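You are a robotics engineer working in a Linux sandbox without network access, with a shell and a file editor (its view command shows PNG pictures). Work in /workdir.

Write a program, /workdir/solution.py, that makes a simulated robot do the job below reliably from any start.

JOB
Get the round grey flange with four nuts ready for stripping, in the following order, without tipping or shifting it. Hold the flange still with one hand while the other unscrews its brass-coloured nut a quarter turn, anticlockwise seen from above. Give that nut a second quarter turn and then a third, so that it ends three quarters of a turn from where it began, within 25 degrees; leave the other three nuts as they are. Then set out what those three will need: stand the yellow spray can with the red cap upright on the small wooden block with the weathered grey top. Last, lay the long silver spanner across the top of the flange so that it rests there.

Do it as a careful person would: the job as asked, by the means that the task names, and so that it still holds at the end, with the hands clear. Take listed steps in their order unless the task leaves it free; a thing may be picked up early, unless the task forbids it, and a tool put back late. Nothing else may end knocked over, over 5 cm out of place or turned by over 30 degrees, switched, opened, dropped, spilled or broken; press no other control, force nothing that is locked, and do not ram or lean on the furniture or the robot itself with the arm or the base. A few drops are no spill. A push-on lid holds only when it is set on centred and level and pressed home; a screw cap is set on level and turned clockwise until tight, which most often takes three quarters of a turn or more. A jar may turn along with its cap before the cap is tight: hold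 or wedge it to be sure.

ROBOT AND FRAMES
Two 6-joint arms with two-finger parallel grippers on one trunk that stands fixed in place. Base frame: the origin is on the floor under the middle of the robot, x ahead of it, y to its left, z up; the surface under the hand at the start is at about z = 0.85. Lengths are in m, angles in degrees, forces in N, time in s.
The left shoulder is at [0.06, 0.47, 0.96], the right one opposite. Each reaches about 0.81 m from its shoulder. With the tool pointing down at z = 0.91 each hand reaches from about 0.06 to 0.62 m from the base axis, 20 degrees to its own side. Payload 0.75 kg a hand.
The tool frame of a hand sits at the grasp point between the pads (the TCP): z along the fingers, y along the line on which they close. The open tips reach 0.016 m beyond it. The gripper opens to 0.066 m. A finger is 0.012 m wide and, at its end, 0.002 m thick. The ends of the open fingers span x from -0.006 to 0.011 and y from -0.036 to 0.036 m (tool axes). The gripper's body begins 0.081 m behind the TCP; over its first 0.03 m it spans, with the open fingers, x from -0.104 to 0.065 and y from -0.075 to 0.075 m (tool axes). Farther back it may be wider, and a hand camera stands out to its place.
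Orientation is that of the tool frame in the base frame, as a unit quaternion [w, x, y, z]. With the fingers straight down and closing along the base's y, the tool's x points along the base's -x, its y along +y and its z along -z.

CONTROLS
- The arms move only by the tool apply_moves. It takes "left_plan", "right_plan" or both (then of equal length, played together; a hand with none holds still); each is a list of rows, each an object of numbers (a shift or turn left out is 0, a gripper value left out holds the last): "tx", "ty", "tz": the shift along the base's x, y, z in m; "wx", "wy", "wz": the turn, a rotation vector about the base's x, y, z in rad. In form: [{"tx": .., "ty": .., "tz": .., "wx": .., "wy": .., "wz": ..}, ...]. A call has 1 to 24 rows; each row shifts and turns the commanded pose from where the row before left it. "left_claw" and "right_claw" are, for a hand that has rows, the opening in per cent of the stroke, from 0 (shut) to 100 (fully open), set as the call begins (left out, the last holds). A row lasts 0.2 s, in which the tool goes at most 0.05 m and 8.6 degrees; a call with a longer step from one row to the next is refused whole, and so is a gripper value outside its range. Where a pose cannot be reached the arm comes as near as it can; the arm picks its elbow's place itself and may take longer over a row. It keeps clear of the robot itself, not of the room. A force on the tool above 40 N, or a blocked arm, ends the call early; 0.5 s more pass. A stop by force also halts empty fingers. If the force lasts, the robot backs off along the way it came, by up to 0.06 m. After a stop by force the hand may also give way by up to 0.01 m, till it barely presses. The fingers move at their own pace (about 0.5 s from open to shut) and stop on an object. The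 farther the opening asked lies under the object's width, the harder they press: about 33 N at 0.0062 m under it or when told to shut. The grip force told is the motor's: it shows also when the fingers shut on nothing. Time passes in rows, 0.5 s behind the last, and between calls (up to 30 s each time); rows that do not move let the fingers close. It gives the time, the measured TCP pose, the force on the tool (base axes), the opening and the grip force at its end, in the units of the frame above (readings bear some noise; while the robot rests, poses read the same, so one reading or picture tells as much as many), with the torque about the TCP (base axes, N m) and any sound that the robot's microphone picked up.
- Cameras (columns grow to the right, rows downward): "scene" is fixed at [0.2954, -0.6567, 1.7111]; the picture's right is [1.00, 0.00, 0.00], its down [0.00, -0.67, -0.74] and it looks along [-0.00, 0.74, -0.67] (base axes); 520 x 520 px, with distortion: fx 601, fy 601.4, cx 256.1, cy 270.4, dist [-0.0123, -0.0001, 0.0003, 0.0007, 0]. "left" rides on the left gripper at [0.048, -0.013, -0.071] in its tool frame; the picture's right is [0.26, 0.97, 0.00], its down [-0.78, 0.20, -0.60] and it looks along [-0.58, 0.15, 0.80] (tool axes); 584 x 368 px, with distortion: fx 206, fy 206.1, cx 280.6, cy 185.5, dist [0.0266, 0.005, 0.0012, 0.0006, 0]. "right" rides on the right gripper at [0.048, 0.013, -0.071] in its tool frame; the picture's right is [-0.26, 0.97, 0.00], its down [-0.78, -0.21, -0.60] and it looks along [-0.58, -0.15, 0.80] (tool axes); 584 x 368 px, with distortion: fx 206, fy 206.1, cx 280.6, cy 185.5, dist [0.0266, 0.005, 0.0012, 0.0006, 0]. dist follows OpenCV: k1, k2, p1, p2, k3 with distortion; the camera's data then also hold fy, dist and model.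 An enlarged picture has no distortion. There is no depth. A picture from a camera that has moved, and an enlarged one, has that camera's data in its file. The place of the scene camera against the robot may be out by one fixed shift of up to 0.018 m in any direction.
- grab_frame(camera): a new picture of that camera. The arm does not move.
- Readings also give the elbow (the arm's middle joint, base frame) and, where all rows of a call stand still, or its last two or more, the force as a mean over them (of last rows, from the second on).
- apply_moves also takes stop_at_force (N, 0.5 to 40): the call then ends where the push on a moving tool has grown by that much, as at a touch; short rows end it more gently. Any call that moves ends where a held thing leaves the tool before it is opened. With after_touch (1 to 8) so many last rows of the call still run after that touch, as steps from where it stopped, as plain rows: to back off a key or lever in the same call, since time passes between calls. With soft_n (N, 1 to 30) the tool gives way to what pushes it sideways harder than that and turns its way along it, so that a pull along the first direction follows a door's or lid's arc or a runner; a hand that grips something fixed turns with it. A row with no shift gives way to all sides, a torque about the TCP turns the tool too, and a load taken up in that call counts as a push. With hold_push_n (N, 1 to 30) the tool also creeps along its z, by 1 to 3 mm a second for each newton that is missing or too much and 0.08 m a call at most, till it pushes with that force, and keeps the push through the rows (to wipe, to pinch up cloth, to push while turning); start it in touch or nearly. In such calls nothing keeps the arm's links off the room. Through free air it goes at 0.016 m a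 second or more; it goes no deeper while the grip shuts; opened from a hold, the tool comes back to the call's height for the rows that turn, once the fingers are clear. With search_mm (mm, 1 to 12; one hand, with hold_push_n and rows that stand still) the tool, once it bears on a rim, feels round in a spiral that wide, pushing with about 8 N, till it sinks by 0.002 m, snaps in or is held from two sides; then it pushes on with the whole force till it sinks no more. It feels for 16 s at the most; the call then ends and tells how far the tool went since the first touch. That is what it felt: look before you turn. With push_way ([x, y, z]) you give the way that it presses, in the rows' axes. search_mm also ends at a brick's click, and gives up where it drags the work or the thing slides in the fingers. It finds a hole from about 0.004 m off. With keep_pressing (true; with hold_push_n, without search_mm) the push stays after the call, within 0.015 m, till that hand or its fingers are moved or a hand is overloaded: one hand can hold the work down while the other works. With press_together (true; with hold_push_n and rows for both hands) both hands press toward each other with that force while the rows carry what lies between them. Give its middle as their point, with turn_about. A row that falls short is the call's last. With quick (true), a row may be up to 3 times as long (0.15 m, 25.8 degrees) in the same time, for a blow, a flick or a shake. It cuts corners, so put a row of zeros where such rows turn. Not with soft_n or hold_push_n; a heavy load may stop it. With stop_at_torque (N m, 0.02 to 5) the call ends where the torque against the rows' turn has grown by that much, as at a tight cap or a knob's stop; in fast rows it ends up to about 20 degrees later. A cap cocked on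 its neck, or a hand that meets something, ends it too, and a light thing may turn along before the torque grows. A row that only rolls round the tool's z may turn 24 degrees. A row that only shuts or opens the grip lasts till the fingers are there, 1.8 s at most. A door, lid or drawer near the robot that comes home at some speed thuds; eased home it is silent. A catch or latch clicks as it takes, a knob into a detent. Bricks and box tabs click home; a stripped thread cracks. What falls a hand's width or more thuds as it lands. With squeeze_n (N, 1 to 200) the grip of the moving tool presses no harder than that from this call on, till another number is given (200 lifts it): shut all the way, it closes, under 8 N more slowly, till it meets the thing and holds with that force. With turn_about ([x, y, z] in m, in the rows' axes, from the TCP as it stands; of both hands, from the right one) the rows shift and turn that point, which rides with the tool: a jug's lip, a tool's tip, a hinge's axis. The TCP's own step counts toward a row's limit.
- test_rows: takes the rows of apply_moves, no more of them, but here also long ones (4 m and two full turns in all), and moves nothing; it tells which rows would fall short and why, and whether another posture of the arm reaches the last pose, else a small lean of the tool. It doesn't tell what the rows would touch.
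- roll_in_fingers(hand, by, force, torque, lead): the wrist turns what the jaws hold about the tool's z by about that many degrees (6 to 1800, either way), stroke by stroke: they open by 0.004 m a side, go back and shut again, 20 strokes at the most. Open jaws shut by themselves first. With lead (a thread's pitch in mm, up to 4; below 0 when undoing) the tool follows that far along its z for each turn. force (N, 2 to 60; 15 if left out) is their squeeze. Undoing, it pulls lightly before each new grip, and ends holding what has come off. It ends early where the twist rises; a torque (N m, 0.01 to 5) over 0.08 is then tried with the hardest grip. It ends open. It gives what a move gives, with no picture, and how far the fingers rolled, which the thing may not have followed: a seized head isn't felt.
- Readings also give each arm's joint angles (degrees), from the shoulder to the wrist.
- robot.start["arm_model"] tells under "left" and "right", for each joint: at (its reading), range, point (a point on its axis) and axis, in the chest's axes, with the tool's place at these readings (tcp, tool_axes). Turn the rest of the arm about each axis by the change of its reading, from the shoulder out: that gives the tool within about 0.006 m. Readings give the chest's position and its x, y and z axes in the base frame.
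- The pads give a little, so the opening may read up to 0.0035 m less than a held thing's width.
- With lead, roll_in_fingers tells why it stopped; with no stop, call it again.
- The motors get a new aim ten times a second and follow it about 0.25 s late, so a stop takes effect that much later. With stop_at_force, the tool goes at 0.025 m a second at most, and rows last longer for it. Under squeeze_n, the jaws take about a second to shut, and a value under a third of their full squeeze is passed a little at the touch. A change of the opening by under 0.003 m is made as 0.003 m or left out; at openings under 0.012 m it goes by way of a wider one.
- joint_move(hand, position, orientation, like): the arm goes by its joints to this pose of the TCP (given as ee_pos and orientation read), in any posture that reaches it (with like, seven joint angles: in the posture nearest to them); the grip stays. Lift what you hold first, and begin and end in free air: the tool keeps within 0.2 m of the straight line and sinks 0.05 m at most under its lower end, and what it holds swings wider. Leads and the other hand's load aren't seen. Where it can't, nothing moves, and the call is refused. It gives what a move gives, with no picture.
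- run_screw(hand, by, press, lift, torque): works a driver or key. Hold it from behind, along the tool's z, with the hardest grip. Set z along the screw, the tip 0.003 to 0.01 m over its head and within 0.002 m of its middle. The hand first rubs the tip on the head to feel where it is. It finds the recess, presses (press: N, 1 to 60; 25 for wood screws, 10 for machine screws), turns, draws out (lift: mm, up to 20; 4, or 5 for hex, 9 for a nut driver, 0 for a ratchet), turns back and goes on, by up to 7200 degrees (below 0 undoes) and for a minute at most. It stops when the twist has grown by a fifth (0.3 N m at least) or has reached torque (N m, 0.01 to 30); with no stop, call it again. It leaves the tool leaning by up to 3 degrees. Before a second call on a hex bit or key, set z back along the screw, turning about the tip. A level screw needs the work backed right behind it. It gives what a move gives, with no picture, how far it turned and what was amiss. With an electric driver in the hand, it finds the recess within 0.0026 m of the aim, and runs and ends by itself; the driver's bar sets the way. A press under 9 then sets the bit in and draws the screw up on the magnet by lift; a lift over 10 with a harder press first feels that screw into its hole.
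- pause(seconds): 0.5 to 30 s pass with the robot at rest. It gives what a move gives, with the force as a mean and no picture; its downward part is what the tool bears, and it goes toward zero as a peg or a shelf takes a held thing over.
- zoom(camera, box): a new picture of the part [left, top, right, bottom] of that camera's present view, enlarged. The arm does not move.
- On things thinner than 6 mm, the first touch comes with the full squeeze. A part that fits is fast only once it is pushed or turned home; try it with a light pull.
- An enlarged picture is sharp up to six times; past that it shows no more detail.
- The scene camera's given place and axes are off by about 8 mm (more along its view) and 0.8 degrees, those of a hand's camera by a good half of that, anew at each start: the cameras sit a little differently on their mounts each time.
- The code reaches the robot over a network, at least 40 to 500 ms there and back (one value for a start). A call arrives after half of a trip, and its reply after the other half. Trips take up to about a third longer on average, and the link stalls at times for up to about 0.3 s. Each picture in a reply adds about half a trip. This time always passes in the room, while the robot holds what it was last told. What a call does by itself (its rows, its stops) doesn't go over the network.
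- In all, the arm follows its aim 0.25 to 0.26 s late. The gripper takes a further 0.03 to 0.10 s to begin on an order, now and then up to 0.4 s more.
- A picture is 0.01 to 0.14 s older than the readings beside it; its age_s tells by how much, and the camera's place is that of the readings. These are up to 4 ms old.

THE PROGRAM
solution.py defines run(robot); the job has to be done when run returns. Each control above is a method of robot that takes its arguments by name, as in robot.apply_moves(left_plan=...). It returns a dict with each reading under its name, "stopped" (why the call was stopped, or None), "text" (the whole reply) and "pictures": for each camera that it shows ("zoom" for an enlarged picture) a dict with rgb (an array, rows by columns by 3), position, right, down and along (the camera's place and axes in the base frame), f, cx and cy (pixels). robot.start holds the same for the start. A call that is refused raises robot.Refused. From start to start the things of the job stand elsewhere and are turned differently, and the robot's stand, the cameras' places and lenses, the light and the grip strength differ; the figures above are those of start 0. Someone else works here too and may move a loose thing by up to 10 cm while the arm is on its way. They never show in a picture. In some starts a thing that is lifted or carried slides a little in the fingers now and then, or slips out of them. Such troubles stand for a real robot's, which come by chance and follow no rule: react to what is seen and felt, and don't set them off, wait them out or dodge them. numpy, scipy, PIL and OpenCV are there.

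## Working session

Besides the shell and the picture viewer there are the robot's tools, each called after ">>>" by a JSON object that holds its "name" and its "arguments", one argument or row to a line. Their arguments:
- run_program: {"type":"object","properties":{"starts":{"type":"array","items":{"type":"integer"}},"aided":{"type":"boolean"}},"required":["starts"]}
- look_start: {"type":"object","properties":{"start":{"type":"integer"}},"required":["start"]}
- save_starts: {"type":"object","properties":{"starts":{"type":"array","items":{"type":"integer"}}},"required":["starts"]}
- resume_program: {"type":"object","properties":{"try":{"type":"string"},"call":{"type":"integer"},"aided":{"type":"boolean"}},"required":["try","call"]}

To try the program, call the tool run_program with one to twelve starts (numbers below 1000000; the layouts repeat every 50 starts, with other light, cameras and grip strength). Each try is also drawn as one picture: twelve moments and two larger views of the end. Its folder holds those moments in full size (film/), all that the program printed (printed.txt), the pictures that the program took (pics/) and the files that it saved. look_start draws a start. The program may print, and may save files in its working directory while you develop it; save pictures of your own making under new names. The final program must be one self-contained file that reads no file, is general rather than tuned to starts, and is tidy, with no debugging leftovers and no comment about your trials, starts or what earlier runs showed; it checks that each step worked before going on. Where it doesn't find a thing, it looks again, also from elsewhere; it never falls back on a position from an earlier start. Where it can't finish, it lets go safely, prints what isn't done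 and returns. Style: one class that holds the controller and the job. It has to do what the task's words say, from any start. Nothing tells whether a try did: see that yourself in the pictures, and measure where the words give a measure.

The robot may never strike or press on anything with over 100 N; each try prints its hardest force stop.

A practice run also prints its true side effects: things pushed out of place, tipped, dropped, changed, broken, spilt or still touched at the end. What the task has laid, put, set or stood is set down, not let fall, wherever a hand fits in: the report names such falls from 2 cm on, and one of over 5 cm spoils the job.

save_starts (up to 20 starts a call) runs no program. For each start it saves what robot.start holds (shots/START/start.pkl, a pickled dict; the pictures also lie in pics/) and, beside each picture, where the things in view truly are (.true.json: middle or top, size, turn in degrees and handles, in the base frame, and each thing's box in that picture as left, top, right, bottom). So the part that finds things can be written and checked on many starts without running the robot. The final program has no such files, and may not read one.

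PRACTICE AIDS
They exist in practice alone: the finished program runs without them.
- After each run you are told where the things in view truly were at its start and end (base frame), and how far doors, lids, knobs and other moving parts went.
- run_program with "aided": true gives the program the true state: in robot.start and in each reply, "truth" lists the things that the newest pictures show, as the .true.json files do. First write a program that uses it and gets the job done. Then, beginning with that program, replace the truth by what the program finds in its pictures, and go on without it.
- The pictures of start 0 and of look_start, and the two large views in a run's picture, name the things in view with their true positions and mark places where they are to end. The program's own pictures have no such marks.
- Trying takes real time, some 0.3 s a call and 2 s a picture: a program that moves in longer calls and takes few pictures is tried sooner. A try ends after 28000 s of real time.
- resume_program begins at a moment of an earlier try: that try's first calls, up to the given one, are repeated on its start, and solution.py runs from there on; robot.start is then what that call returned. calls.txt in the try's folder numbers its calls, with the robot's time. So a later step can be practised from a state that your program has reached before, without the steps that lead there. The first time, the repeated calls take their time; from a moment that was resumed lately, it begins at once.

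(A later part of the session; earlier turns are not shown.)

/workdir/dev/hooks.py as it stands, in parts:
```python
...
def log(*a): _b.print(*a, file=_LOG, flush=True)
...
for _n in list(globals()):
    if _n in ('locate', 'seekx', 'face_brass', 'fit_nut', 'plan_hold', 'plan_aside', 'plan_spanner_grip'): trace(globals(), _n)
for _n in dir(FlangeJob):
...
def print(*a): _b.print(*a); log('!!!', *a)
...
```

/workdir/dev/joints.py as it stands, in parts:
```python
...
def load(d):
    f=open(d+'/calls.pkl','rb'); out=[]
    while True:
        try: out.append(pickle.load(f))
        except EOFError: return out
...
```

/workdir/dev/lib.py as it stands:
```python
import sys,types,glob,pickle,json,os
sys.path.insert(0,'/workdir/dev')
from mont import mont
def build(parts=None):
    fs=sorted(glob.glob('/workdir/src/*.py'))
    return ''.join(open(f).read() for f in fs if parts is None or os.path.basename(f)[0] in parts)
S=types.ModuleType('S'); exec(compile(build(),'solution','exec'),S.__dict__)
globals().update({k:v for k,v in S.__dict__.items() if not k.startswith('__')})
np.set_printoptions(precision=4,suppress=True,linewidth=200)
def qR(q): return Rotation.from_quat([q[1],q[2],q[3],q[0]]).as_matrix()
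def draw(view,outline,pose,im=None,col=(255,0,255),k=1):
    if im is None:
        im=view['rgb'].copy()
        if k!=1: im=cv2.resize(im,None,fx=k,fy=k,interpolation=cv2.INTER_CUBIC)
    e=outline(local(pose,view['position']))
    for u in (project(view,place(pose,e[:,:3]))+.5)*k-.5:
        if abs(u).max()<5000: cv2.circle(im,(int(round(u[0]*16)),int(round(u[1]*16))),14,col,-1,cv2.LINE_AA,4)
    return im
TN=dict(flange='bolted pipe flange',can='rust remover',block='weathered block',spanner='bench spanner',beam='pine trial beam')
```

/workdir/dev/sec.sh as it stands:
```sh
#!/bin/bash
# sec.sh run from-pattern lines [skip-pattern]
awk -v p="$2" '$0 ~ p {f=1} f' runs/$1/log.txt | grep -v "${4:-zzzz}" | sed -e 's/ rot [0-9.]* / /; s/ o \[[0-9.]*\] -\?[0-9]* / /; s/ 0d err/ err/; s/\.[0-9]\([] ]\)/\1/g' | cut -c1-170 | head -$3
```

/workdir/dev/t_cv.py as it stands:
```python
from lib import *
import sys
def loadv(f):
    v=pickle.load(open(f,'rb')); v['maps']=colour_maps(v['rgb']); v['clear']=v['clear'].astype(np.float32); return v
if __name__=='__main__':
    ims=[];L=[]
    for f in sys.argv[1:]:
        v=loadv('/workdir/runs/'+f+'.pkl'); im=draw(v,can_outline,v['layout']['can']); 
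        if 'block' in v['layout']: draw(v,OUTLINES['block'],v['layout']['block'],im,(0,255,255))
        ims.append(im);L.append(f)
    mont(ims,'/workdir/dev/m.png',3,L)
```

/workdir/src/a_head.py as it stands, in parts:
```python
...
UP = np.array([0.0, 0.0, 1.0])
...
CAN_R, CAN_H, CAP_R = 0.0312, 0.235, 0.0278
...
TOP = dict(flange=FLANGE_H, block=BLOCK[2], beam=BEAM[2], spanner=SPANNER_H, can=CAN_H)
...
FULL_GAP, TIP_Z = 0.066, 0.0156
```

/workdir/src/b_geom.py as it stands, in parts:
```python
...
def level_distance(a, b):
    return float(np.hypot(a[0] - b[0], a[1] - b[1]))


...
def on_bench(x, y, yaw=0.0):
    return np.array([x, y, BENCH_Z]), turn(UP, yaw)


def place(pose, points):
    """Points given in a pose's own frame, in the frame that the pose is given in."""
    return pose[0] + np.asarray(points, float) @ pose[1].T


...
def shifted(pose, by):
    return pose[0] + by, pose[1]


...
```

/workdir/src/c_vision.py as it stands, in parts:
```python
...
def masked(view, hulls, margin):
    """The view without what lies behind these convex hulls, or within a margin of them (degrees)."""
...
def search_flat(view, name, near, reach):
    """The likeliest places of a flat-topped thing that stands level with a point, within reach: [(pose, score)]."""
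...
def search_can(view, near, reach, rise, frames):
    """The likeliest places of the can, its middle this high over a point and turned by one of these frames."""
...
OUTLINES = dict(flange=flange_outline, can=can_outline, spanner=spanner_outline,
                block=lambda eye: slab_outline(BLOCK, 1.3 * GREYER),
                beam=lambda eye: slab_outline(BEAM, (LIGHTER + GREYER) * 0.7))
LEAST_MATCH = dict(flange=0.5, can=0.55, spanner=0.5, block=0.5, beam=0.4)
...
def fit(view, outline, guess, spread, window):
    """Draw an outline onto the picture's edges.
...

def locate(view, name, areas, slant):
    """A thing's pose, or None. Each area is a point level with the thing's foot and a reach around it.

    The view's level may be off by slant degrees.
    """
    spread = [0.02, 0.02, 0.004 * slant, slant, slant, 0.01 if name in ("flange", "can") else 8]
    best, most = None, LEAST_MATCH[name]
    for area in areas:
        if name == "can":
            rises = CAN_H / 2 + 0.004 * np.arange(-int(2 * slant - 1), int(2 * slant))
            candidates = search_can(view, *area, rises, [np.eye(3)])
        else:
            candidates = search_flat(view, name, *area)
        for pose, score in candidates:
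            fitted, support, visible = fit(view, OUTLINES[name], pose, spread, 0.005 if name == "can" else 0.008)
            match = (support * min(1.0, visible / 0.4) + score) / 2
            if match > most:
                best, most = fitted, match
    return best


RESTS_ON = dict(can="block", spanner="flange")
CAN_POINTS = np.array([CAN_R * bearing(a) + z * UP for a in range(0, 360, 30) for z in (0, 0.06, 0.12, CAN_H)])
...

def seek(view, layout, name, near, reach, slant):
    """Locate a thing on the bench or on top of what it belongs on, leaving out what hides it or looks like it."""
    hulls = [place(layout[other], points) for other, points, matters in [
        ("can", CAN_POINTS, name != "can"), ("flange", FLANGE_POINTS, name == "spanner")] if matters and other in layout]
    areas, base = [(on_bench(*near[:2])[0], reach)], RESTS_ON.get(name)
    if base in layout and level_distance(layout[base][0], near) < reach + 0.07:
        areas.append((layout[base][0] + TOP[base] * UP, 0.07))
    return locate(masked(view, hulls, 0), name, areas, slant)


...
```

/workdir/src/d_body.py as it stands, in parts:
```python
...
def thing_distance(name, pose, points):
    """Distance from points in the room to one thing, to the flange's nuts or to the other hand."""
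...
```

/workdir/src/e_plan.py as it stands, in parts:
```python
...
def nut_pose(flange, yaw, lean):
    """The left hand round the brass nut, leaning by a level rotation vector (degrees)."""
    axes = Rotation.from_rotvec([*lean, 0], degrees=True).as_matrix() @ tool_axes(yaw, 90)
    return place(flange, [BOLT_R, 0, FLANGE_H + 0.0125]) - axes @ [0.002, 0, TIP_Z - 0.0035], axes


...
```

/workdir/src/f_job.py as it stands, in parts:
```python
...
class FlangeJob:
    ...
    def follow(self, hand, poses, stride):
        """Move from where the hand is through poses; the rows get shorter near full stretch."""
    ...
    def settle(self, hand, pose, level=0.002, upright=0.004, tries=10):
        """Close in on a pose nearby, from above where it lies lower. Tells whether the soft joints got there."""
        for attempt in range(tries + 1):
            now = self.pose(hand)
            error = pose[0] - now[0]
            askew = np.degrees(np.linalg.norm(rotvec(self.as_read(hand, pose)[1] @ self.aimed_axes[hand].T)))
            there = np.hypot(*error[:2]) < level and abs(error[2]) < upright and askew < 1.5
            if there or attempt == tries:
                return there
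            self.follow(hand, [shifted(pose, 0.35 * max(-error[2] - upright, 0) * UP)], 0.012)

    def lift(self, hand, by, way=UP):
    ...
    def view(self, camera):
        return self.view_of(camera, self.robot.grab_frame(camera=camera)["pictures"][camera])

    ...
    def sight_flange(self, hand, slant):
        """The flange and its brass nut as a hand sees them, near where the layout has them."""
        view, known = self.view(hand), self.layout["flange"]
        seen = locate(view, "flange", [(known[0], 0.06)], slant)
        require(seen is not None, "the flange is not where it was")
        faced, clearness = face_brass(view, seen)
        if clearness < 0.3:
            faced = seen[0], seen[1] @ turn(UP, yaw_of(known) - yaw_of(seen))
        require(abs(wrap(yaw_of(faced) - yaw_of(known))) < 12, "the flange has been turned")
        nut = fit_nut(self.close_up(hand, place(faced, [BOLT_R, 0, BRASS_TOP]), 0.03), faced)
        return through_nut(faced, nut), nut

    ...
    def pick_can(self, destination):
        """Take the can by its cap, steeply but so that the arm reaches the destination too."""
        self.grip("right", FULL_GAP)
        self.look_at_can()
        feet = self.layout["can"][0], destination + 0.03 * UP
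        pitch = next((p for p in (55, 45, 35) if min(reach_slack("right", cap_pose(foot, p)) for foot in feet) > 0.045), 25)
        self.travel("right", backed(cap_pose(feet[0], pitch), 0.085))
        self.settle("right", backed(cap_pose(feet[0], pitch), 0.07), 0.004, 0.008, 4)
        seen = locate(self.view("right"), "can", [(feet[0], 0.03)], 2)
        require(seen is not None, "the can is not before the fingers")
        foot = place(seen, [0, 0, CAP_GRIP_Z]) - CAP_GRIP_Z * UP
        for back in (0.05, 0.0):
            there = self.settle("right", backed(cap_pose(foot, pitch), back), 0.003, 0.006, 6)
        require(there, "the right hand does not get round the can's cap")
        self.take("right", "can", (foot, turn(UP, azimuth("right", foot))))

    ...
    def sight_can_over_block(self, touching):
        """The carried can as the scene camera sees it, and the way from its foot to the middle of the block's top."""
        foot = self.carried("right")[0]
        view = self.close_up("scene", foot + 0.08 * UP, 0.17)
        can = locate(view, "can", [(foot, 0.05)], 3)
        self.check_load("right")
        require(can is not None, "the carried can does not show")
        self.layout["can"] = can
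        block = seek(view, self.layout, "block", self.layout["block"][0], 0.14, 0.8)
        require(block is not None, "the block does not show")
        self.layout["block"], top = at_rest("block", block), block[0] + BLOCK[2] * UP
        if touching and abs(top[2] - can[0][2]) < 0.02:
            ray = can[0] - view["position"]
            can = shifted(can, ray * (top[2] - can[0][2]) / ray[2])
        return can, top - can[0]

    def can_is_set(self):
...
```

View /workdir/dev/m.png

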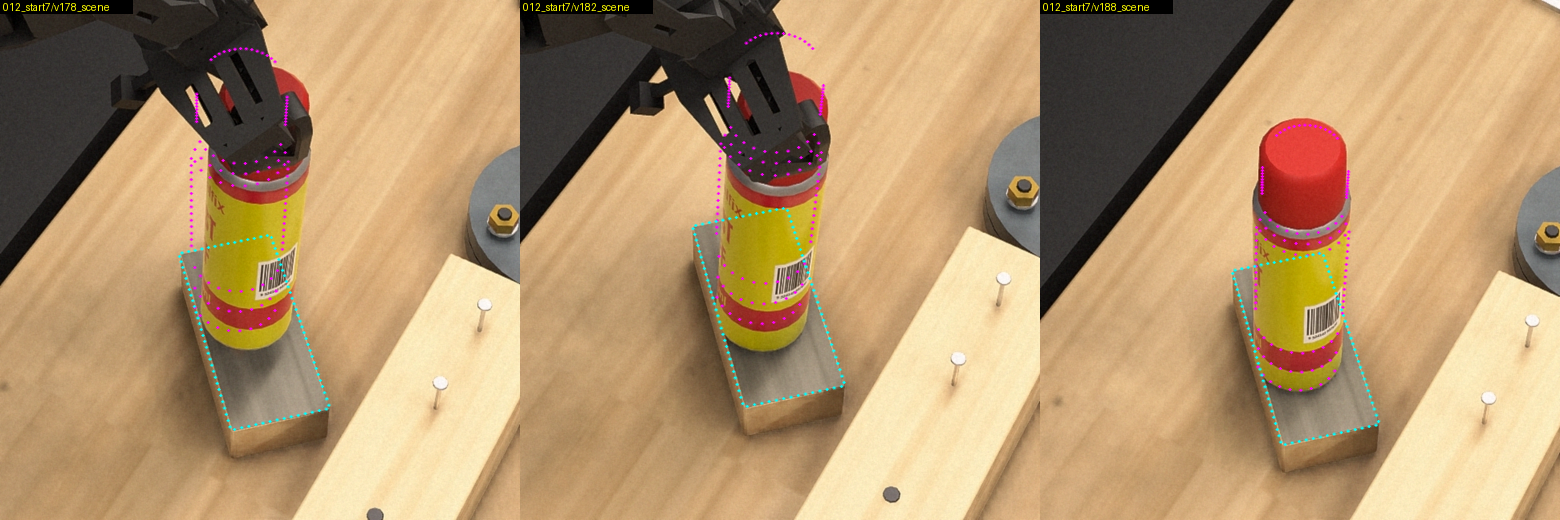

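```bash
cd /workdir/dev; cat > t_cb.py <<'E'
from t_cv import *
import re
for run in sys.argv[1:]:
    lines=open(f'/workdir/runs/{run}/log.txt').read().split('\n')
    last=None
    for l in lines:
        m=re.match(r'  (v\d+_scene)',l)
        if m: last=m.group(1)
        if 'sight_can_over_block' in l:
            v=loadv(f'/workdir/runs/{run}/{last}.pkl'); T=v['truth']
            c=np.array(T['rust remover']['centre']); b=np.array(T['weathered block']['centre'])
            way=np.array([float(x) for x in re.findall(r'-?\d+\.\d*',l.split('[')[-1])])
            print(run,last,'true mid-block',((c-b)*1000-[0,0,137.5]).round(0),'tilt',T['rust remover'].get('tilt'),'est foot',(-way*1000).round(0), l.split('->')[1].split(')')[0], 'el',round(np.degrees(np.arcsin(-v['along'][2]))))
E
python3 t_cb.py 012_start{0,1,2,3,4,7} 2>&1 | cut -c1-200; python3 -c "
import pickle
v=pickle.load(open('/workdir/runs/012_start7/v188_scene.pkl','rb')); print(v['truth']['rust remover'],v['truth']['weathered block'])"
```

```text
012_start0 v340_scene true mid-block [-12.   6.  33.] tilt 1 est foot [-13.  25.  12.]  (([327.6 30.1 901.3] yaw -0.0 tilt 1.6 el 42
012_start0 v343_scene true mid-block [ -5. -24.  33.] tilt 3 est foot [-6. -9. 12.]  (([334.0 -4.9 901.7] yaw -0.0 tilt 3.5 el 42
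012_start0 v373_scene true mid-block [-15.   5.  15.] tilt 1 est foot [-15.  21.  -0.]  (([325.3 26.2 888.8] yaw 0.0 tilt 0.8 el 42
012_start0 v376_scene true mid-block [ -1. -19.  33.] tilt 2 est foot [-0. -8. 19.]  (([340.0 -3.6 908.5] yaw -0.0 tilt 1.8 el 42
012_start0 v380_scene true mid-block [ -1. -19.   0.] tilt 2 est foot [ -2. -19.  -0.]  (([338.9 -14.7 889.6] yaw -0.0 tilt 2.3 el 42
012_start0 v385_scene true mid-block [ 1. -5.  0.] tilt 2 est foot [ 1. -4. -0.]  (([342.3 0.2 889.6] yaw -0.0 tilt 1.8 el 42
012_start1 v165_scene true mid-block [-11.   1.  29.] tilt 1 est foot [-32. -10.  16.]  (([254.9 -61.1 906.8] yaw 0.0 tilt 0.3 el 42
012_start1 v167_scene true mid-block [18. 13. 31.] tilt 3 est foot [-6.  1. 18.]  (([281.1 -50.5 908.2] yaw -0.0 tilt 1.3 el 42
012_start1 v171_scene true mid-block [20. 15.  1.] tilt 3 est foot [ 8.  9. -0.]  (([295.3 -42.3 890.8] yaw -0.0 tilt 1.8 el 42
012_start1 v177_scene true mid-block [6. 1. 1.] tilt 3 est foot [-6. -6. -0.]  (([281.5 -56.6 890.8] yaw -0.0 tilt 1.9 el 42
012_start2 v175_scene true mid-block [-9. -1. 27.] tilt 2 est foot [-12.  -1.  32.]  (([241.7 -35.2 919.9] yaw 0.0 tilt 2.8 el 50
012_start2 v180_scene true mid-block [-3.  0.  0.] tilt 1 est foot [-6. -4. -0.]  (([247.7 -38.4 888.2] yaw 0.0 tilt 0.8 el 50
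012_start3 v132_scene true mid-block [-1. -8.  3.] tilt 1 est foot [-11. -21.  -9.]  (([382.6 -46.7 884.0] yaw 0.0 tilt 0.8 el 44
012_start3 v134_scene true mid-block [ 9. 14. 29.] tilt 1 est foot [ 0.  1. 21.]  (([393.4 -24.7 913.2] yaw -0.0 tilt 1.1 el 44
012_start3 v141_scene true mid-block [5. 6. 0.] tilt 2 est foot [-1. -3. -0.]  (([392.6 -28.4 892.7] yaw -0.0 tilt 2.1 el 44
012_start4 v156_scene true mid-block [-8. -1. 33.] tilt 2 est foot [-16.   4.  29.]  (([253.9 -82.9 918.3] yaw 0.0 tilt 2.3 el 57
012_start4 v162_scene true mid-block [8. 0. 0.] tilt 1 est foot [ 2. -2. -0.]  (([271.6 -88.8 889.4] yaw -0.0 tilt 1.8 el 57
012_start7 v176_scene true mid-block [-12.  -2.  31.] tilt 1 est foot [-20.  12.  15.]  (([365.8 -70.6 903.4] yaw 0.0 tilt 0.5 el 49
012_start7 v178_scene true mid-block [  5. -11.  35.] tilt 2 est foot [-6. -0. 21.]  (([381.3 -82.6 909.2] yaw -0.0 tilt 1.3 el 49
012_start7 v182_scene true mid-block [ 7. -9.  1.] tilt 2 est foot [ 0. -7. -0.]  (([387.0 -89.4 888.1] yaw -0.0 tilt 1.8 el 49
012_start7 v206_scene true mid-block [-11.   0.  31.] tilt 2 est foot [-22.  15.  10.]  (([364.4 -67.7 898.5] yaw -0.0 tilt 0.8 el 49
012_start7 v209_scene true mid-block [  6. -17.  39.] tilt 2 est foot [-7. -4. 20.]  (([379.8 -85.9 908.4] yaw -0.0 tilt 1.7 el 49
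012_start7 v213_scene true mid-block [  9. -16.   1.] tilt 3 est foot [  1. -13.  -0.]  (([387.7 -95.9 888.8] yaw -0.0 tilt 2.3 el 49
012_start7 v218_scene true mid-block [ 6. -1.  0.] tilt 2 est foot [-0.  2. -0.]  (([386.7 -79.8 888.3] yaw -0.0 tilt 1.2 el 49
012_start7 v242_scene true mid-block [-17.  -3.  29.] tilt 3 est foot [-30.  10.   9.]  (([356.1 -72.9 898.1] yaw -0.0 tilt 2.2 el 49
012_start7 v246_scene true mid-block [  8. -13.  33.] tilt 2 est foot [-4. -0. 16.]  (([382.9 -82.3 903.4] yaw -0.0 tilt 1.5 el 49
012_start7 v250_scene true mid-block [  8. -14.   1.] tilt 3 est foot [  1. -11.  -0.]  (([387.7 -93.6 888.6] yaw -0.0 tilt 2.0 el 49
012_start7 v255_scene true mid-block [ 6. -2.  0.] tilt 2 est foot [ 0.  2. -0.]  (([386.8 -79.9 888.1] yaw 0.0 tilt 1.1 el 49
012_start7 v279_scene true mid-block [-18.  -2.  29.] tilt 3 est foot [-30.  10.  11.]  (([355.7 -72.6 899.9] yaw -0.0 tilt 2.0 el 49
012_start7 v283_scene true mid-block [  8. -13.  31.] tilt 2 est foot [-4. -1. 16.]  (([383.2 -83.1 904.1] yaw -0.0 tilt 1.6 el 49
012_start7 v287_scene true mid-block [  8. -13.   1.] tilt 3 est foot [  0. -11.  -0.]  (([387.2 -93.5 888.8] yaw -0.0 tilt 2.3 el 49
012_start7 v292_scene true mid-block [ 5. -1.  1.] tilt 2 est foot [ 3.  7. -0.]  (([389.5 -75.3 888.1] yaw -0.0 tilt 2.2 el 49
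012_start7 v314_scene true mid-block [-18.  -4.  29.] tilt 4 est foot [-32.   9.   8.]  (([353.9 -74.2 896.7] yaw -0.0 tilt 3.0 el 49
012_start7 v318_scene true mid-block [  8. -16.  37.] tilt 2 est foot [-3. -4. 24.]  (([383.8 -87.0 912.3] yaw 0.0 tilt 1.6 el 49
012_start7 v323_scene true mid-block [  6. -11.   1.] tilt 3 est foot [-2. -9. -0.]  (([385.1 -91.0 888.3] yaw -0.0 tilt 2.3 el 49
{'name': 'rust remover', 'centre': [0.397, -0.101, 1.008], 'size': [0.06, 0.06, 0.235], 'yaw': -59.0, 'tilt': 0, 'foot_top_z': [0.89, 1.125]} {'name': 'weathered block', 'centre': [0.396, -0.09, 0.87], 'size': [0.15, 0.07, 0.04], 'yaw': -46.0, 'tilt': 0, 'foot_top_z': [0.85, 0.89]}
```

```bash
cd /workdir; grep -n "plan_hold\|Trouble\|== hold_flange" runs/012_start0/log.txt | cut -c1-220; dev/sec.sh 012_start0 "== hold_flange" 32
```

```text
49:  > plan_hold () -> (0.9136, ([-68.8 -36.2 49.0] yaw 134.8 tilt 127.3), [ -7.2265 -15.7748], -119.8)
54:  > plan_hold () -> (3.434, ([-79.1 -21.2 48.1] yaw 143.3 tilt 114.2), [ -7.4922 -15.2121], -178.8)
90:== hold_flange
112:!!! Trouble: the right hand missed the flange's top.
159:  > plan_hold () -> (0.7612, ([-69.3 -34.6 49.0] yaw 134.3 tilt 126.6), [ -6.8992 -15.7228], -121.4)
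160:== hold_flange
182:!!! Trouble: the right hand missed the flange's top.
229:  > plan_hold () -> (0.6029, ([-64.1 -38.0 48.4] yaw 128.2 tilt 121.5), [ -7.452  -15.7799], -116.7)
230:== hold_flange
287:!!! Trouble: the right hand has lost its hold.
338:  > plan_hold () -> (0.3615, ([-64.4 -34.7 47.9] yaw 126.1 tilt 122.0), [ -6.4722 -13.9989], -118.9)
339:== hold_flange
450:!!! Trouble: the right hand has lost its hold.
501:  > plan_hold () -> (0.3009, ([-64.0 -33.8 47.4] yaw 123.0 tilt 120.3), [ -7.284  -14.0137], -119.9)
502:== hold_flange
718:!!! Trouble: the block does not show.
800:!!! Trouble: the can is not on the block.
== hold_flange
#42 t142 R1 right_claw=0 [299 -277 1159] cmd [0 0 0] err [0 -0 0] F [-4 -3 -4] gap 0 25N 
#43 t148 R24 [485 43 1086] cmd [184 321 -67] 54d err [2 0 -5] F [-4 -7 1] gap 0 25N 
#44 t153 R22 [508 112 951] cmd [27 67 -129] 8d err [-4 0 -4] F [-16 -23 -1] gap 0 25N 
#45 t154 R3 [515 117 947] cmd [6 3 -4] err [0 1 0] F [-10 -17 1] gap 0 25N 
  > settle (right, 0.004, 0.008, 4) -> True
  v046_right
  > fit (([557 179 859] yaw 17 tilt 2.7), 0.8764, 0.6899) moved [-12 8 9]
  > level (right) -> ([558 175 850] yaw 17 tilt 0.0)
     skew [-1 3 3] rise [-5]
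#47 t155 R4 [507 116 905] cmd [-11 2 -14] 3d err [3 -3 -27] F [19 31 -2] gap 0 25N 
#48 t157 R5 [504 118 924] cmd [-3 3 23] err [0 -1 -5] F [-1 -1 -8] gap 0 25N 
  > settle (right, 0.004, 0.008, 4) -> True
  v049_right
  > fit (([557 176 849] yaw 17 tilt 0.1), 0.8279, 0.6692) moved [-1 1 -0]
  > level (right) -> ([557 176 850] yaw 17 tilt 0.0)
     skew [-1 3 3] rise [-5]
#50 t158 R2 [501 120 925] cmd [-1 2 -5] err [-0 -0 6] F [-3 -6 -5] gap 0 25N 
  > settle (right, 0.003, 0.008, 5) -> True
#51 t161 R10 hold_push_n=8 keep_pressing=True [496 114 893] cmd [0 0 0] err [-5 -5 -32] F [15 27 -4] gap 0 25N 
#52 t163 R10 hold_push_n=8 keep_pressing=True [495 109 881] cmd [0 0 0] err [-1 -5 -12] F [13 22 2] gap 0 25N 
#53 t166 R10 hold_push_n=8 keep_pressing=True [497 106 880] cmd [0 0 0] err [2 -3 -0] F [12 17 11] gap 0 25N 
!!! Trouble: the right hand missed the flange's top.
== withdraw
#54 t168 R9 [489 105 908] cmd [0 0 80] 2d err [-7 -0 -52] F [2 0 -8] gap 0 24N 
#55 t170 R7 [495 111 974] cmd [7 0 52] err [-2 5 14] F [-7 -12 -5] gap 0 25N 
#56 t176 R24 [539 -325 1096] cmd [37 -440 110] 33d err [7 3 11] F [16 7 4] gap 0 25N 
#57 t179 R14 [313 -560 1189] cmd [-228 -229 80] 21d err [1 -4 12] F [7 -2 1] gap 0 24N 
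#58 t180 R1 right_claw=100 [312 -560 1189] cmd [0 0 0] err [-1 -0 0] F [5 -4 1] gap 65 0N 
== turn_nut
  v059_scene
  > locate (flange, 0.8) -> ([557 178 848] yaw 0 tilt 0.2)
```

```bash
cd /workdir; cat dev/t_plan2.py; python3 - <<'E'
import pickle,numpy as np
L=pickle.load(open('dev/lay.pkl','rb'))
print(type(L), list(L.items())[0] if isinstance(L,dict) else L[0])
E
```

```text
from t_plan import *
def one(i):
    lay=LAY[i]; t0=time.time(); res=plan_hold(without(lay,'can')); dt=time.time()-t0
    return f'{i:2d} d{level_distance(lay["flange"][0],SHOULDER["right"])*1000:.0f} '+report(lay,res)+f' {dt:.0f}s'
if __name__=='__main__':
    from multiprocessing import Pool
    ids=[int(a) for a in sys.argv[1:]] or sorted(IDS,key=lambda i:-level_distance(LAY[i]["flange"][0],SHOULDER["right"]))
    for s in Pool(2).imap(one,ids): print(s,flush=True)
<class 'dict'> (0, {'flange': (array([0.567, 0.163, 0.85 ]), array([[ 0.95630476, -0.2923717 ,  0.        ],
       [ 0.2923717 ,  0.95630476,  0.        ],
       [ 0.        ,  0.        ,  1.        ]])), 'can': (array([ 0.29 , -0.157,  0.85 ]), array([[-0.5591929 ,  0.82903757,  0.        ],
       [-0.82903757, -0.5591929 ,  0.        ],
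       [ 0.        ,  0.        ,  1.        ]])), 'block': (array([ 0.377, -0.007,  0.85 ]), array([[ 0.37460659, -0.92718385,  0.        ],
       [ 0.92718385,  0.37460659,  0.        ],
       [ 0.        ,  0.        ,  1.        ]])), 'spanner': (array([0.397, 0.29 , 0.85 ]), array([[ 0.2419219 ,  0.97029573,  0.        ],
       [-0.97029573,  0.2419219 ,  0.        ],
       [ 0.        ,  0.        ,  1.        ]])), 'beam': (array([ 0.54, -0.19,  0.85]), array([[ 2.22044605e-16, -1.00000000e+00,  0.00000000e+00],
       [ 1.00000000e+00,  2.22044605e-16,  0.00000000e+00],
       [ 0.00000000e+00,  0.00000000e+00,  1.00000000e+00]]))})
```

```bash
cd /workdir; grep -n "settle.*False" runs/012_start*/log.txt | cut -c1-120; cat dev/around.sh; dev/around.sh 012_start0 "settle.*False" 7 1 | head -60
```

```text
runs/012_start0/log.txt:353:  > settle (right, 0.004, 0.008, 4) -> False
runs/012_start0/log.txt:378:  > settle (left, 0.004, 0.008, 4) -> False
runs/012_start0/log.txt:422:  > settle (left, 0.004, 0.008, 4) -> False
runs/012_start0/log.txt:435:  > settle (left, 0.003, 0.009, 4) -> False
runs/012_start0/log.txt:515:  > settle (right, 0.004, 0.008, 4) -> False
runs/012_start0/log.txt:540:  > settle (left, 0.004, 0.008, 4) -> False
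runs/012_start0/log.txt:574:  > settle (left, 0.004, 0.008, 4) -> False
runs/012_start0/log.txt:587:  > settle (left, 0.003, 0.009, 4) -> False
runs/012_start0/log.txt:616:  > settle (left, 0.004, 0.008, 4) -> False
runs/012_start0/log.txt:629:  > settle (left, 0.003, 0.009, 4) -> False
runs/012_start0/log.txt:860:  > settle (left, 0.003, 0.007, 5) -> False
runs/012_start7/log.txt:83:  > settle (left, 0.004, 0.008, 4) -> False
runs/012_start7/log.txt:103:  > settle (left, 0.002, 0.0033) -> False
#!/bin/bash
# around.sh run pattern before after
grep -B$3 -A$4 -m1 -- "$2" runs/$1/log.txt | grep -v "settle\|locate\|face_brass\|fit_nut\|level\|skew\|stroke" | sed -e 's/ rot [0-9.]* / /; s/ 0d err/ err/' | cut -c1-175
  > fit (([553.5 184.0 860.3] yaw 17.6 tilt 2.9), 0.8533, 0.7132) moved [-5.6 5.7 10.3]
#155 t408 R4 [504.1 125.4 909.8] cmd [-3.5 0.1 -17.0] 3d err [0.8 -1.4 -24.5] F [14 28 -5] gap 0.0 26N o [1156.4] 1 
#156 t410 R4 [504.0 128.1 942.7] cmd [-0.8 1.4 19.6] err [0.7 1.3 13.3] F [-1 -4 -4] gap 0.0 26N o [1156.5] 1 
#157 t411 R3 [502.4 125.7 918.1] cmd [-0.7 -1.3 -11.4] err [-0.9 -1.1 -13.2] F [10 18 -5] gap 0.0 26N o [1156.5] 1 
#158 t412 R3 [503.4 128.3 946.3] cmd [0.9 1.1 11.3] err [0.1 1.5 16.9] F [-6 -15 -2] gap 0.0 26N o [1156.7] 2 
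  v159_right
```

```bash
cd /workdir; f() { sed -n "$2,$3p" runs/$1/log.txt | grep -v "locate\|face_brass\|fit_nut\|level\|skew" | sed -e 's/ 0d err/ err/; s/ gap.*//' | cut -c1-150; echo; }; f 012_start0 370 379; f 012_start0 412 440; f 012_start7 76 104; f 012_start0 850 862; cat dev/joints.py | head -40
```

```text
  = turned 33.0 truth 32.0 nut in tool [-19.8 26.0 109.7]
== stroke
#168 t430 L10 [609.1 178.3 952.3] cmd [34.6 -31.8 -43.9] 17d err [0.1 -0.2 -1.9] rot 1.8 F [-25 14 -6]
#169 t431 L3 [607.8 179.3 915.5] cmd [-0.1 0.2 -14.1] err [-1.2 0.8 -22.7] rot 3.8 F [32 -16 3]
#170 t432 L4 [609.7 177.9 958.2] cmd [1.2 -0.8 19.4] err [0.7 -0.6 23.3] rot 1.7 F [-18 11 -2]
#171 t434 L4 [608.9 178.2 915.8] cmd [-0.7 0.6 -17.9] err [-0.1 -0.3 -24.5] rot 4.0 F [33 -18 3]
  > settle (left, 0.004, 0.008, 4) -> False
  v172_left

  = turned 87.9 truth 89.2 nut in tool [0.1 -0.7 3.9]
== stroke
#190 t452 L6 [608.1 178.6 910.2] cmd [-7.4 4.0 32.0] 1d err [-4.3 -1.0 -25.3] rot 3.2 F [-4 2 -9]
#191 t453 L5 [611.2 177.4 955.5] cmd [4.3 1.0 25.3] err [-1.2 -2.2 20.0] rot 1.1 F [-14 7 -1]
    left hand out of reach, approached as far as the arm can: row 4 (row 4: the arm is stretched; short by 0.005 m and 0.0 degrees)
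#192 t456 L11 [609.3 179.9 915.8] cmd [-2.3 0.4 -16.1] 62d err [0.4 2.1 -23.6] rot 3.2 F [25 -13 0]
#193 t458 L4 [610.1 177.2 959.2] cmd [-0.4 -2.1 19.2] err [1.2 -0.6 24.2] rot 1.4 F [-23 13 -5]
#194 t459 L4 [607.2 178.0 915.4] cmd [-1.2 0.6 -18.5] err [-1.7 0.2 -25.3] rot 3.3 F [34 -17 3]
#195 t460 L4 [610.1 176.1 960.0] cmd [1.7 -0.2 19.6] err [1.2 -1.7 25.0] rot 1.3 F [-22 12 -4]
  > settle (left, 0.004, 0.008, 4) -> False
  v196_left
  v197_left
  = turned 90.5 truth 89.2 nut in tool [2.9 -6.9 60.7]
#198 t462 L5 [608.0 178.8 911.4] cmd [-0.1 -0.1 -24.3] 3d err [-2.0 2.8 -24.3] rot 3.1 F [29 -14 1]
#199 t464 L4 [612.1 175.4 951.1] cmd [2.0 -2.8 16.0] err [2.1 -0.6 23.7] rot 1.2 F [-22 12 -4]
#200 t465 L4 [609.5 176.7 907.8] cmd [-2.1 0.6 -18.5] err [-0.5 0.7 -24.8] rot 3.3 F [34 -18 2]
#201 t467 L4 [611.2 175.2 952.4] cmd [0.5 -0.7 19.6] err [1.2 -0.8 25.0] rot 1.2 F [-22 12 -4]
  > settle (left, 0.003, 0.009, 4) -> False
#202 t468 L5 [613.1 173.8 904.4] cmd [4.1 -1.7 -31.2] err [-2.2 0.3 -16.8] rot 2.6 F [25 -13 2]
#203 t469 L2 [615.1 172.8 917.8] cmd [2.2 -0.3 1.8] err [-0.2 -0.7 11.6] rot 1.5 F [-23 12 -5]
#204 t470 L3 [616.2 172.1 909.1] cmd [0.2 0.7 -8.7] err [0.9 -1.4 -0.0] rot 1.6 F [15 -8 4]
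  > settle (left, 0.002, 0.0033) -> True
  v205_left

  = turned 0.0 truth 0.0 nut in tool [2.8 32.4 105.8]
== stroke
#29 t100 L9 [515.0 96.9 950.4] cmd [16.5 -39.1 -43.0] 20d err [-1.7 4.9 -4.0] rot 3.3 F [-2 3 -2]
    left hand out of reach, approached as far as the arm can: row 8 (row 8: the arm is stretched; short by 0.008 m and 3.0 degrees)
#30 t101 L3 [514.4 92.7 920.4] cmd [1.7 -4.9 -12.5] 3d err [-2.3 0.7 -17.5] rot 2.2 F [11 -7 -5]
#31 t103 L3 [516.6 90.4 951.4] cmd [2.3 -0.7 15.1] err [-0.1 -1.6 15.9] rot 0.2 F [-12 8 -5]
#32 t104 L3 [515.7 91.2 926.6] cmd [0.1 1.6 -13.1] err [-1.0 -0.8 -11.7] rot 1.4 F [29 -21 1]
  > settle (left, 0.004, 0.008, 4) -> False
  v033_left
  v034_left
  = turned 1.0 truth 0.0 nut in tool [-1.9 2.0 29.4]
  > settle (left, 0.003, 0.009, 4) -> True
#35 t107 L4 [516.1 86.1 918.3] cmd [-1.7 -8.8 -14.4] 1d err [2.1 3.7 6.1] rot 0.7 F [21 -14 4]
#36 t108 L3 [514.8 80.8 915.9] cmd [-2.1 -3.7 -9.0] err [0.8 -1.6 6.6] rot 0.2 F [17 -12 3]
#37 t110 L2 [511.8 81.9 901.6] cmd [-0.8 1.6 -7.5] err [-2.2 -0.5 -6.8] rot 0.8 F [29 -19 4]
#38 t111 L2 [512.5 81.5 909.6] cmd [2.2 0.5 4.6] err [-1.5 -0.9 3.4] rot 0.4 F [-13 8 -7]
#39 t112 L2 [512.7 81.5 910.0] cmd [1.5 0.9 -3.4] err [-1.3 -0.9 3.8] rot 0.2 F [-6 4 -2]
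#40 t113 L2 [514.5 81.5 910.1] cmd [1.3 0.9 -3.6] err [0.5 -0.9 3.7] rot 0.2 F [6 -6 3]
#41 t114 L2 [513.9 82.2 902.4] cmd [-0.5 0.9 -3.7] err [-0.1 -0.2 -4.0] rot 0.2 F [17 -14 4]
#42 t116 L2 [513.5 83.3 902.6] cmd [0.1 0.2 3.8] err [-0.5 0.9 -3.6] rot 0.5 F [-14 8 -6]
#43 t117 L2 [514.9 82.6 910.8] cmd [0.5 -0.9 3.6] err [0.9 0.2 4.6] rot 0.3 F [-17 12 -6]
#44 t119 L2 [514.1 83.6 902.3] cmd [-0.9 -0.2 -4.2] err [0.1 1.2 -4.3] rot 0.5 F [10 -8 1]
  > settle (left, 0.002, 0.0033) -> False
  v045_left

#418 t827 L6 [574.6 159.6 966.8] cmd [13.6 -21.2 -23.6] 2d err [0.7 0.0 -0.8] rot 0.9 F [-10 6 -2]
#419 t828 L2 [574.0 159.6 932.7] cmd [-0.7 -0.0 -7.7] err [0.1 0.0 -26.4] rot 3.3 F [29 -17 1]
#420 t829 L5 [573.3 159.8 971.0] cmd [-0.1 -0.0 26.0] err [-0.6 0.2 12.3] rot 0.8 F [-4 2 0]
    left hand out of reach, approached as far as the arm can: row 3 (row 3: the arm is stretched; short by 0.007 m and 0.0 degrees)
#421 t830 L3 [572.9 158.4 936.5] cmd [0.6 -0.2 -10.5] 1d err [-1.0 -1.2 -24.0] rot 2.4 F [32 -20 2]
#422 t832 L4 [573.1 158.1 977.1] cmd [1.0 1.2 22.2] err [-0.8 -1.5 18.4] rot 0.1 F [-7 4 0]
    left hand out of reach, approached as far as the arm can: row 3 (row 3: the arm is stretched; short by 0.007 m and 0.0 degrees)
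  > settle (left, 0.003, 0.007, 5) -> False
  v423_left

from lib import *
def load(d):
    f=open(d+'/calls.pkl','rb'); out=[]
    while True:
        try: out.append(pickle.load(f))
        except EOFError: return out
def ik(hand,pose):
    e,w=elbow_and_wrist(hand,pose); az=heading(w-SHOULDER[hand]); u=e-SHOULDER[hand]; f=w-e
    el=lambda v:np.degrees(np.arctan2(v[2],v@bearing(az)))
    q2=90-el(u)-11.31; q4=90-el(f)-q2
    R=(turn(UP,az)@turn([0,1,0],-el(f))).T@pose[1][:,2]
    return np.array([-az if hand=='left' else az,q2,q4,np.degrees(np.arctan2(R[1],-R[2])),np.degrees(np.arccos(R[0]))])
if __name__=='__main__':
    C=load(sys.argv[1]); h='left'; rd=lambda r:(np.array(r[h+'_ee_pos']),qR(r[h+'_orientation']))
    aim=rd(C[0][3]); t=0
    for n,name,kw,r in C[1:]:
        rows=kw.get(h+'_plan',[]); a0=aim
        for q in rows: aim=nudged(aim,np.array([q[k] for k in ROW_KEYS]))
        if r['stopped']: aim=rd(r)
        print(n,len(rows),'dt%.1f'%(r['t']-t),'dz%3.0f'%((aim[0]-a0[0])[2]*1000),'rl%3.0f'%np.degrees(rotvec(aim[1]@a0[1].T))[2],((rd(r)[0]-aim[0])*1000).round(1),(ik(h,rd(r))-ik(h,aim)).round(1)); t=r['t']
```

```bash
cd /workdir; sed -n 700,722p runs/012_start0/log.txt | grep -v "^#" | cut -c1-150; sed -n 786,801p runs/012_start0/log.txt | grep -v "^#" | cut -c1-150; cd dev; python3 t_cv.py 012_start0/v343_scene 012_start0/v347_scene 012_start0/v391_scene
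```

```text
  v340_scene
  > locate (can, 3) -> ([327.6 30.1 901.3] yaw -0.0 tilt 1.6)
  > locate (block, 0.8) -> ([340.6 5.0 849.4] yaw 75.0 tilt 0.6)
  > sight_can_over_block (False) -> (([327.6 30.1 901.3] yaw -0.0 tilt 1.6), [ 0.013  -0.025  -0.0119])
  > settle (right, 0.003, 0.006, 5) -> True
  v343_scene
  > locate (can, 3) -> ([334.0 -4.9 901.7] yaw -0.0 tilt 3.5)
  > locate (block, 0.8) -> ([340.4 4.3 850.1] yaw 75.0 tilt 0.4)
  > sight_can_over_block () -> (([334.0 -4.9 901.7] yaw -0.0 tilt 3.5), [ 0.0064  0.0093 -0.0116])
  > settle (right, 0.003, 0.006, 5) -> True
  v347_scene
  > locate (can, 3) -> ([334.1 -9.9 874.9] yaw -0.0 tilt 2.0)
  > locate (block, 0.8) -> None
!!! Trouble: the block does not show.
== withdraw
== put_back
  > locate (can, 3) -> ([343.4 13.7 872.7] yaw -0.0 tilt 1.8)
  > locate (block, 0.8) -> ([341.0 4.6 849.6] yaw 75.5 tilt 0.2)
  > sight_can_over_block () -> (([342.3 0.2 889.6] yaw -0.0 tilt 1.8), [-0.0013  0.0044  0.    ])
== put_down
== withdraw
  v390_scene
  > locate (can, 0.8) -> ([344.2 30.3 851.4] yaw -0.0 tilt 1.2)
  > locate (block, 0.8) -> ([339.3 4.2 849.8] yaw 74.4 tilt 0.0)
  v391_scene
  > locate (can, 0.8) -> ([344.8 27.2 853.5] yaw -0.0 tilt 1.2)
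!!! Trouble: the can is not on the block.
== withdraw
```

View /workdir/dev/m.png

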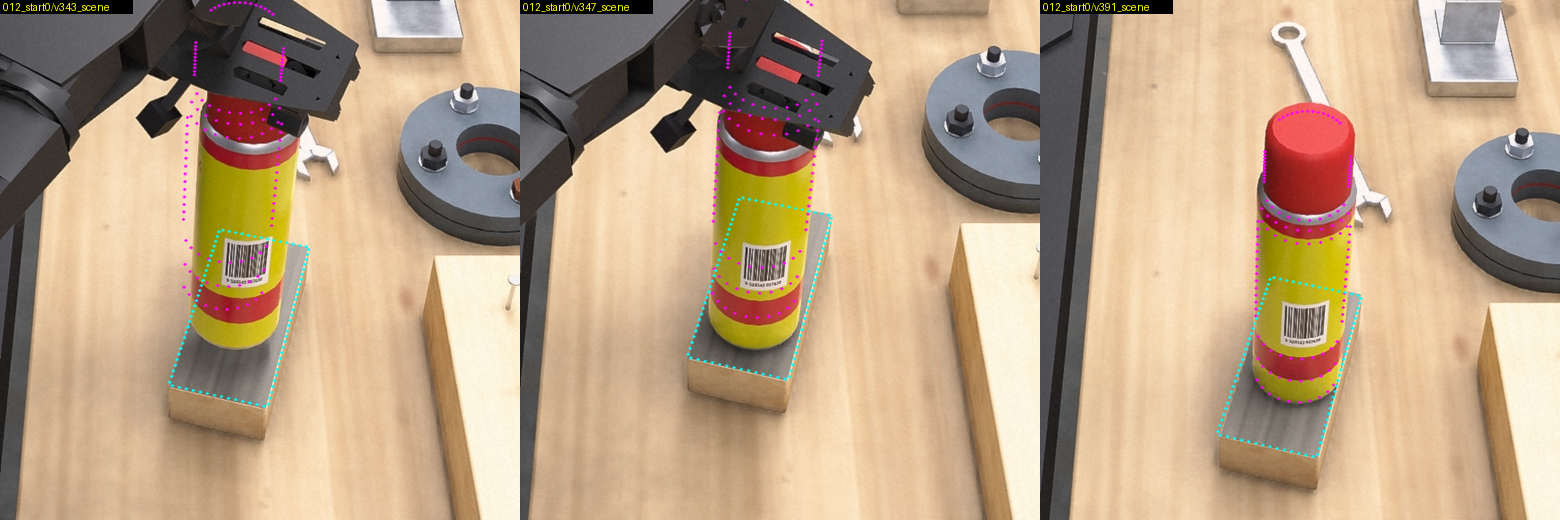

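```bash
cd /workdir; cp -r src dev/src_012; python3 - <<'E'
import re
def sub(f,a,b):
    s=open(f).read(); assert s.count(a)==1,(f,a,s.count(a)); open(f,'w').write(s.replace(a,b))
V='src/c_vision.py'; J='src/f_job.py'; P='src/e_plan.py'
sub(V,'''def locate(view, name, areas, slant):
    """A thing's pose, or None. Each area is a point level with the thing's foot and a reach around it.

    The view's level may be off by slant degrees.
    """
    spread = [0.02, 0.02, 0.004 * slant, slant, slant, 0.01 if name in ("flange", "can") else 8]
    best, most = None, LEAST_MATCH[name]
    for area in areas:
        if name == "can":
            rises = CAN_H / 2 + 0.004 * np.arange(-int(2 * slant - 1), int(2 * slant))
            candidates = search_can(view, *area, rises, [np.eye(3)])
        else:
            candidates = search_flat(view, name, *area)
        for pose, score in candidates:
            fitted, support, visible = fit(view, OUTLINES[name], pose, spread, 0.005 if name == "can" else 0.008)
            match = (support * min(1.0, visible / 0.4) + score) / 2
            if match > most:
                best, most = fitted, match
    return best
''','''def search(view, name, near, reach, slant):
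    """The likeliest poses of a thing whose foot is level with a point and within reach of it: [(pose, score)]."""
    if name != "can":
        return search_flat(view, name, near, reach)
    rises = CAN_H / 2 + 0.004 * np.arange(-int(2 * slant - 1), int(2 * slant))
    return search_can(view, near, reach, rises, [np.eye(3)])


def best_fit(view, name, candidates, slant):
    """The best of the scored poses, drawn onto the edges, or None. The view's level may be off by slant degrees."""
    spread = [0.02, 0.02, 0.004 * slant, slant, slant, 0.01 if name in ("flange", "can") else 8]
    best, most = None, LEAST_MATCH[name]
    for pose, score in candidates:
        fitted, support, visible = fit(view, OUTLINES[name], pose, spread, 0.005 if name == "can" else 0.008)
        match = (support * min(1.0, visible / 0.4) + score) / 2
        if match > most:
            best, most = fitted, match
    return best


def locate(view, name, near, reach, slant):
    return best_fit(view, name, search(view, name, near, reach, slant), slant)
''')
sub(V,'''    areas, base = [(on_bench(*near[:2])[0], reach)], RESTS_ON.get(name)
    if base in layout and level_distance(layout[base][0], near) < reach + 0.07:
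        areas.append((layout[base][0] + TOP[base] * UP, 0.07))
    return locate(masked(view, hulls, 0), name, areas, slant)
''','''    view, base = masked(view, hulls, 0), RESTS_ON.get(name)
    candidates = search(view, name, on_bench(*near[:2])[0], reach, slant)
    if base in layout and level_distance(layout[base][0], near) < reach + 0.07:
        candidates = [(pose, score) for pose, score in candidates
                      if thing_distance(base, layout[base], place(pose, CORES[name])).min() > 0]
        candidates += search(view, name, layout[base][0] + TOP[base] * UP, 0.07, slant)
    if name == "block" and name in layout:
        candidates.append((layout[name], 0.4))
    return best_fit(view, name, candidates, slant)
''')
sub(V,'''

def seek(view''','''CORES = dict(can=0.5 * CAN_POINTS[::4] + 0.01 * UP, spanner=np.outer(np.linspace(-0.11, 0.11, 9), [1, 0, 0]))


def seek(view''')
sub(J,'locate(view, "flange", [(known[0], 0.06)], slant)','locate(view, "flange", known[0], 0.06, slant)')
sub(J,'locate(self.view("right"), "can", [(feet[0], 0.03)], 2)','locate(self.view("right"), "can", feet[0], 0.03, 2)')
sub(J,'locate(view, "can", [(foot, 0.05)], 3)','locate(view, "can", foot, 0.05, 3)')
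sub(J,'''        if touching and abs(top[2] - can[0][2]) < 0.02:
            ray = can[0] - view["position"]
            can = shifted(can, ray * (top[2] - can[0][2]) / ray[2])
        return can, top - can[0]
''','''        height = top[2] if touching and -0.012 < foot[2] - top[2] < 0.025 else foot[2]
        ray = can[0] - view["position"]
        can = shifted(can, ray * (height - can[0][2]) / ray[2])
        return can, top - can[0]
''')
sub(J,'''        for attempt in range(tries + 1):
            now = self.pose(hand)
            error = pose[0] - now[0]
''','''        gain, before = 1.0, 0.0
        for attempt in range(tries + 1):
            error = pose[0] - self.pose(hand)[0]
''')
sub(J,'''            self.follow(hand, [shifted(pose, 0.35 * max(-error[2] - upright, 0) * UP)], 0.012)
''','''            bounced = error[2] * before < 0 and abs(error[2]) > upright
            gain, before = (0.3 * gain if bounced else min(2 * gain, 1.0)), error[2]
            rise = gain * (error[2] + 0.35 * max(-error[2] - upright, 0))
            self.follow(hand, [shifted(pose, (rise - error[2]) * UP)], 0.012)
''')
sub(P,'axes @ [0.002, 0, TIP_Z - 0.0035]','axes[:, 2] * (TIP_Z - 0.0035)')
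E
sed -i "s/'locate', 'seekx'/'best_fit'/" dev/hooks.py; cat dev/t_plan.py; cat dev/t_scene2.py
```

```text
from lib import *
from layouts import IDS
import time
LAY=pickle.load(open('/workdir/dev/lay.pkl','rb'))
def report(lay,res):
    cost,rel,lean,yaw=res; f=lay['flange']; P=compose(f,rel); z=P[1][:,2]; tip=place(P,[.008,0,TIP_Z]); lt=local(f,tip)
    pts=place(P,np.vstack([finger_points(0),BODY_POINTS]))
    cl={n:thing_distance(n,lay[n],pts).min() for n in ('beam','block')}
    hh=min(hand_distance(local(nut_pose(f,y,lean),pts),NUT_GAP).min() for y in yaw+np.linspace(0,STROKE_ROOM,12))
    pitch=np.degrees(np.arcsin(-z[2])); roll=np.degrees(rotvec(tool_axes(heading(z),pitch).T@P[1]))[2]
    return (f"cost {cost:5.2f} spot {heading(lt):4.0f} r {np.hypot(*lt[:2]):.3f} slant {heading(z)-heading(tip-SHOULDER['right']):3.0f} pitch {pitch:2.0f} roll {roll:3.0f} slack {reach_slack('right',P)*1000:3.0f} "
      f"beam {cl['beam']*1000:3.0f} blk {cl['block']*1000:3.0f} can {hand_clearance({'can':lay['can']},'right',P,0)*1000:3.0f} nuts {thing_distance('nuts',f,pts).min()*1000:2.0f} hands {hh*1000:3.0f} | yaw {yaw:4.0f} lean {np.hypot(*lean):2.0f} slack {reach_slack('left',nut_pose(f,yaw,lean))*1000:2.0f}")
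def one(i):
    lay=LAY[i]; t0=time.time(); res=plan_hold(lay); dt=time.time()-t0
    s=f'{i:2d} '+report(lay,res)+f' {dt:.0f}s'
    if hand_clearance({'can':lay['can']},'right',compose(lay['flange'],res[1]),0)<.027: s+='\n-- '+report(lay,plan_hold({k:v for k,v in lay.items() if k!='can'}))
    return s
if __name__=='__main__':
    from multiprocessing import Pool
    for s in Pool(2).imap(one,[int(a) for a in sys.argv[1:]] or IDS): print(s,flush=True)
from t_cv import *
from layouts import truth,start,IDS
import time
LAY=pickle.load(open('/workdir/dev/lay.pkl','rb'))
def one(i):
    pic=dict(start(i)['pictures']['scene']); T=LAY[i]; s=f'{i:2d}'; t0=time.time()
    v=make_view(pic); f=locate(v,'flange',[(np.array([.45,0.1,.85]),.45)],.8)
    f,_,_=fit(v,flange_outline,f,[.03,.03,.03,.8,.8,.01],.002)
    pic['position']=pic['position']+T['flange'][0]-f[0]; v=make_view(pic); lay=dict(flange=T['flange'])
    for n in ('can','block','can','spanner','beam'):
        q=seek(v,lay,n,(.45,0),.62,.8)
        if q is None: s+=f' |{n[:2]} NONE'; continue
        lay[n]=at_rest(n,q)
        s+=f' |{n[:2]} {np.round((q[0]-T[n][0])*1000).astype(int)} {wrap(yaw_of(q)-yaw_of(T[n]),360 if n=="spanner" else 180)*(n!="can"):.0f}'
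    return s+f' {time.time()-t0:.0f}s'
if __name__=='__main__':
    from multiprocessing import Pool
    for s in Pool(2).imap(one,IDS): print(s)
```

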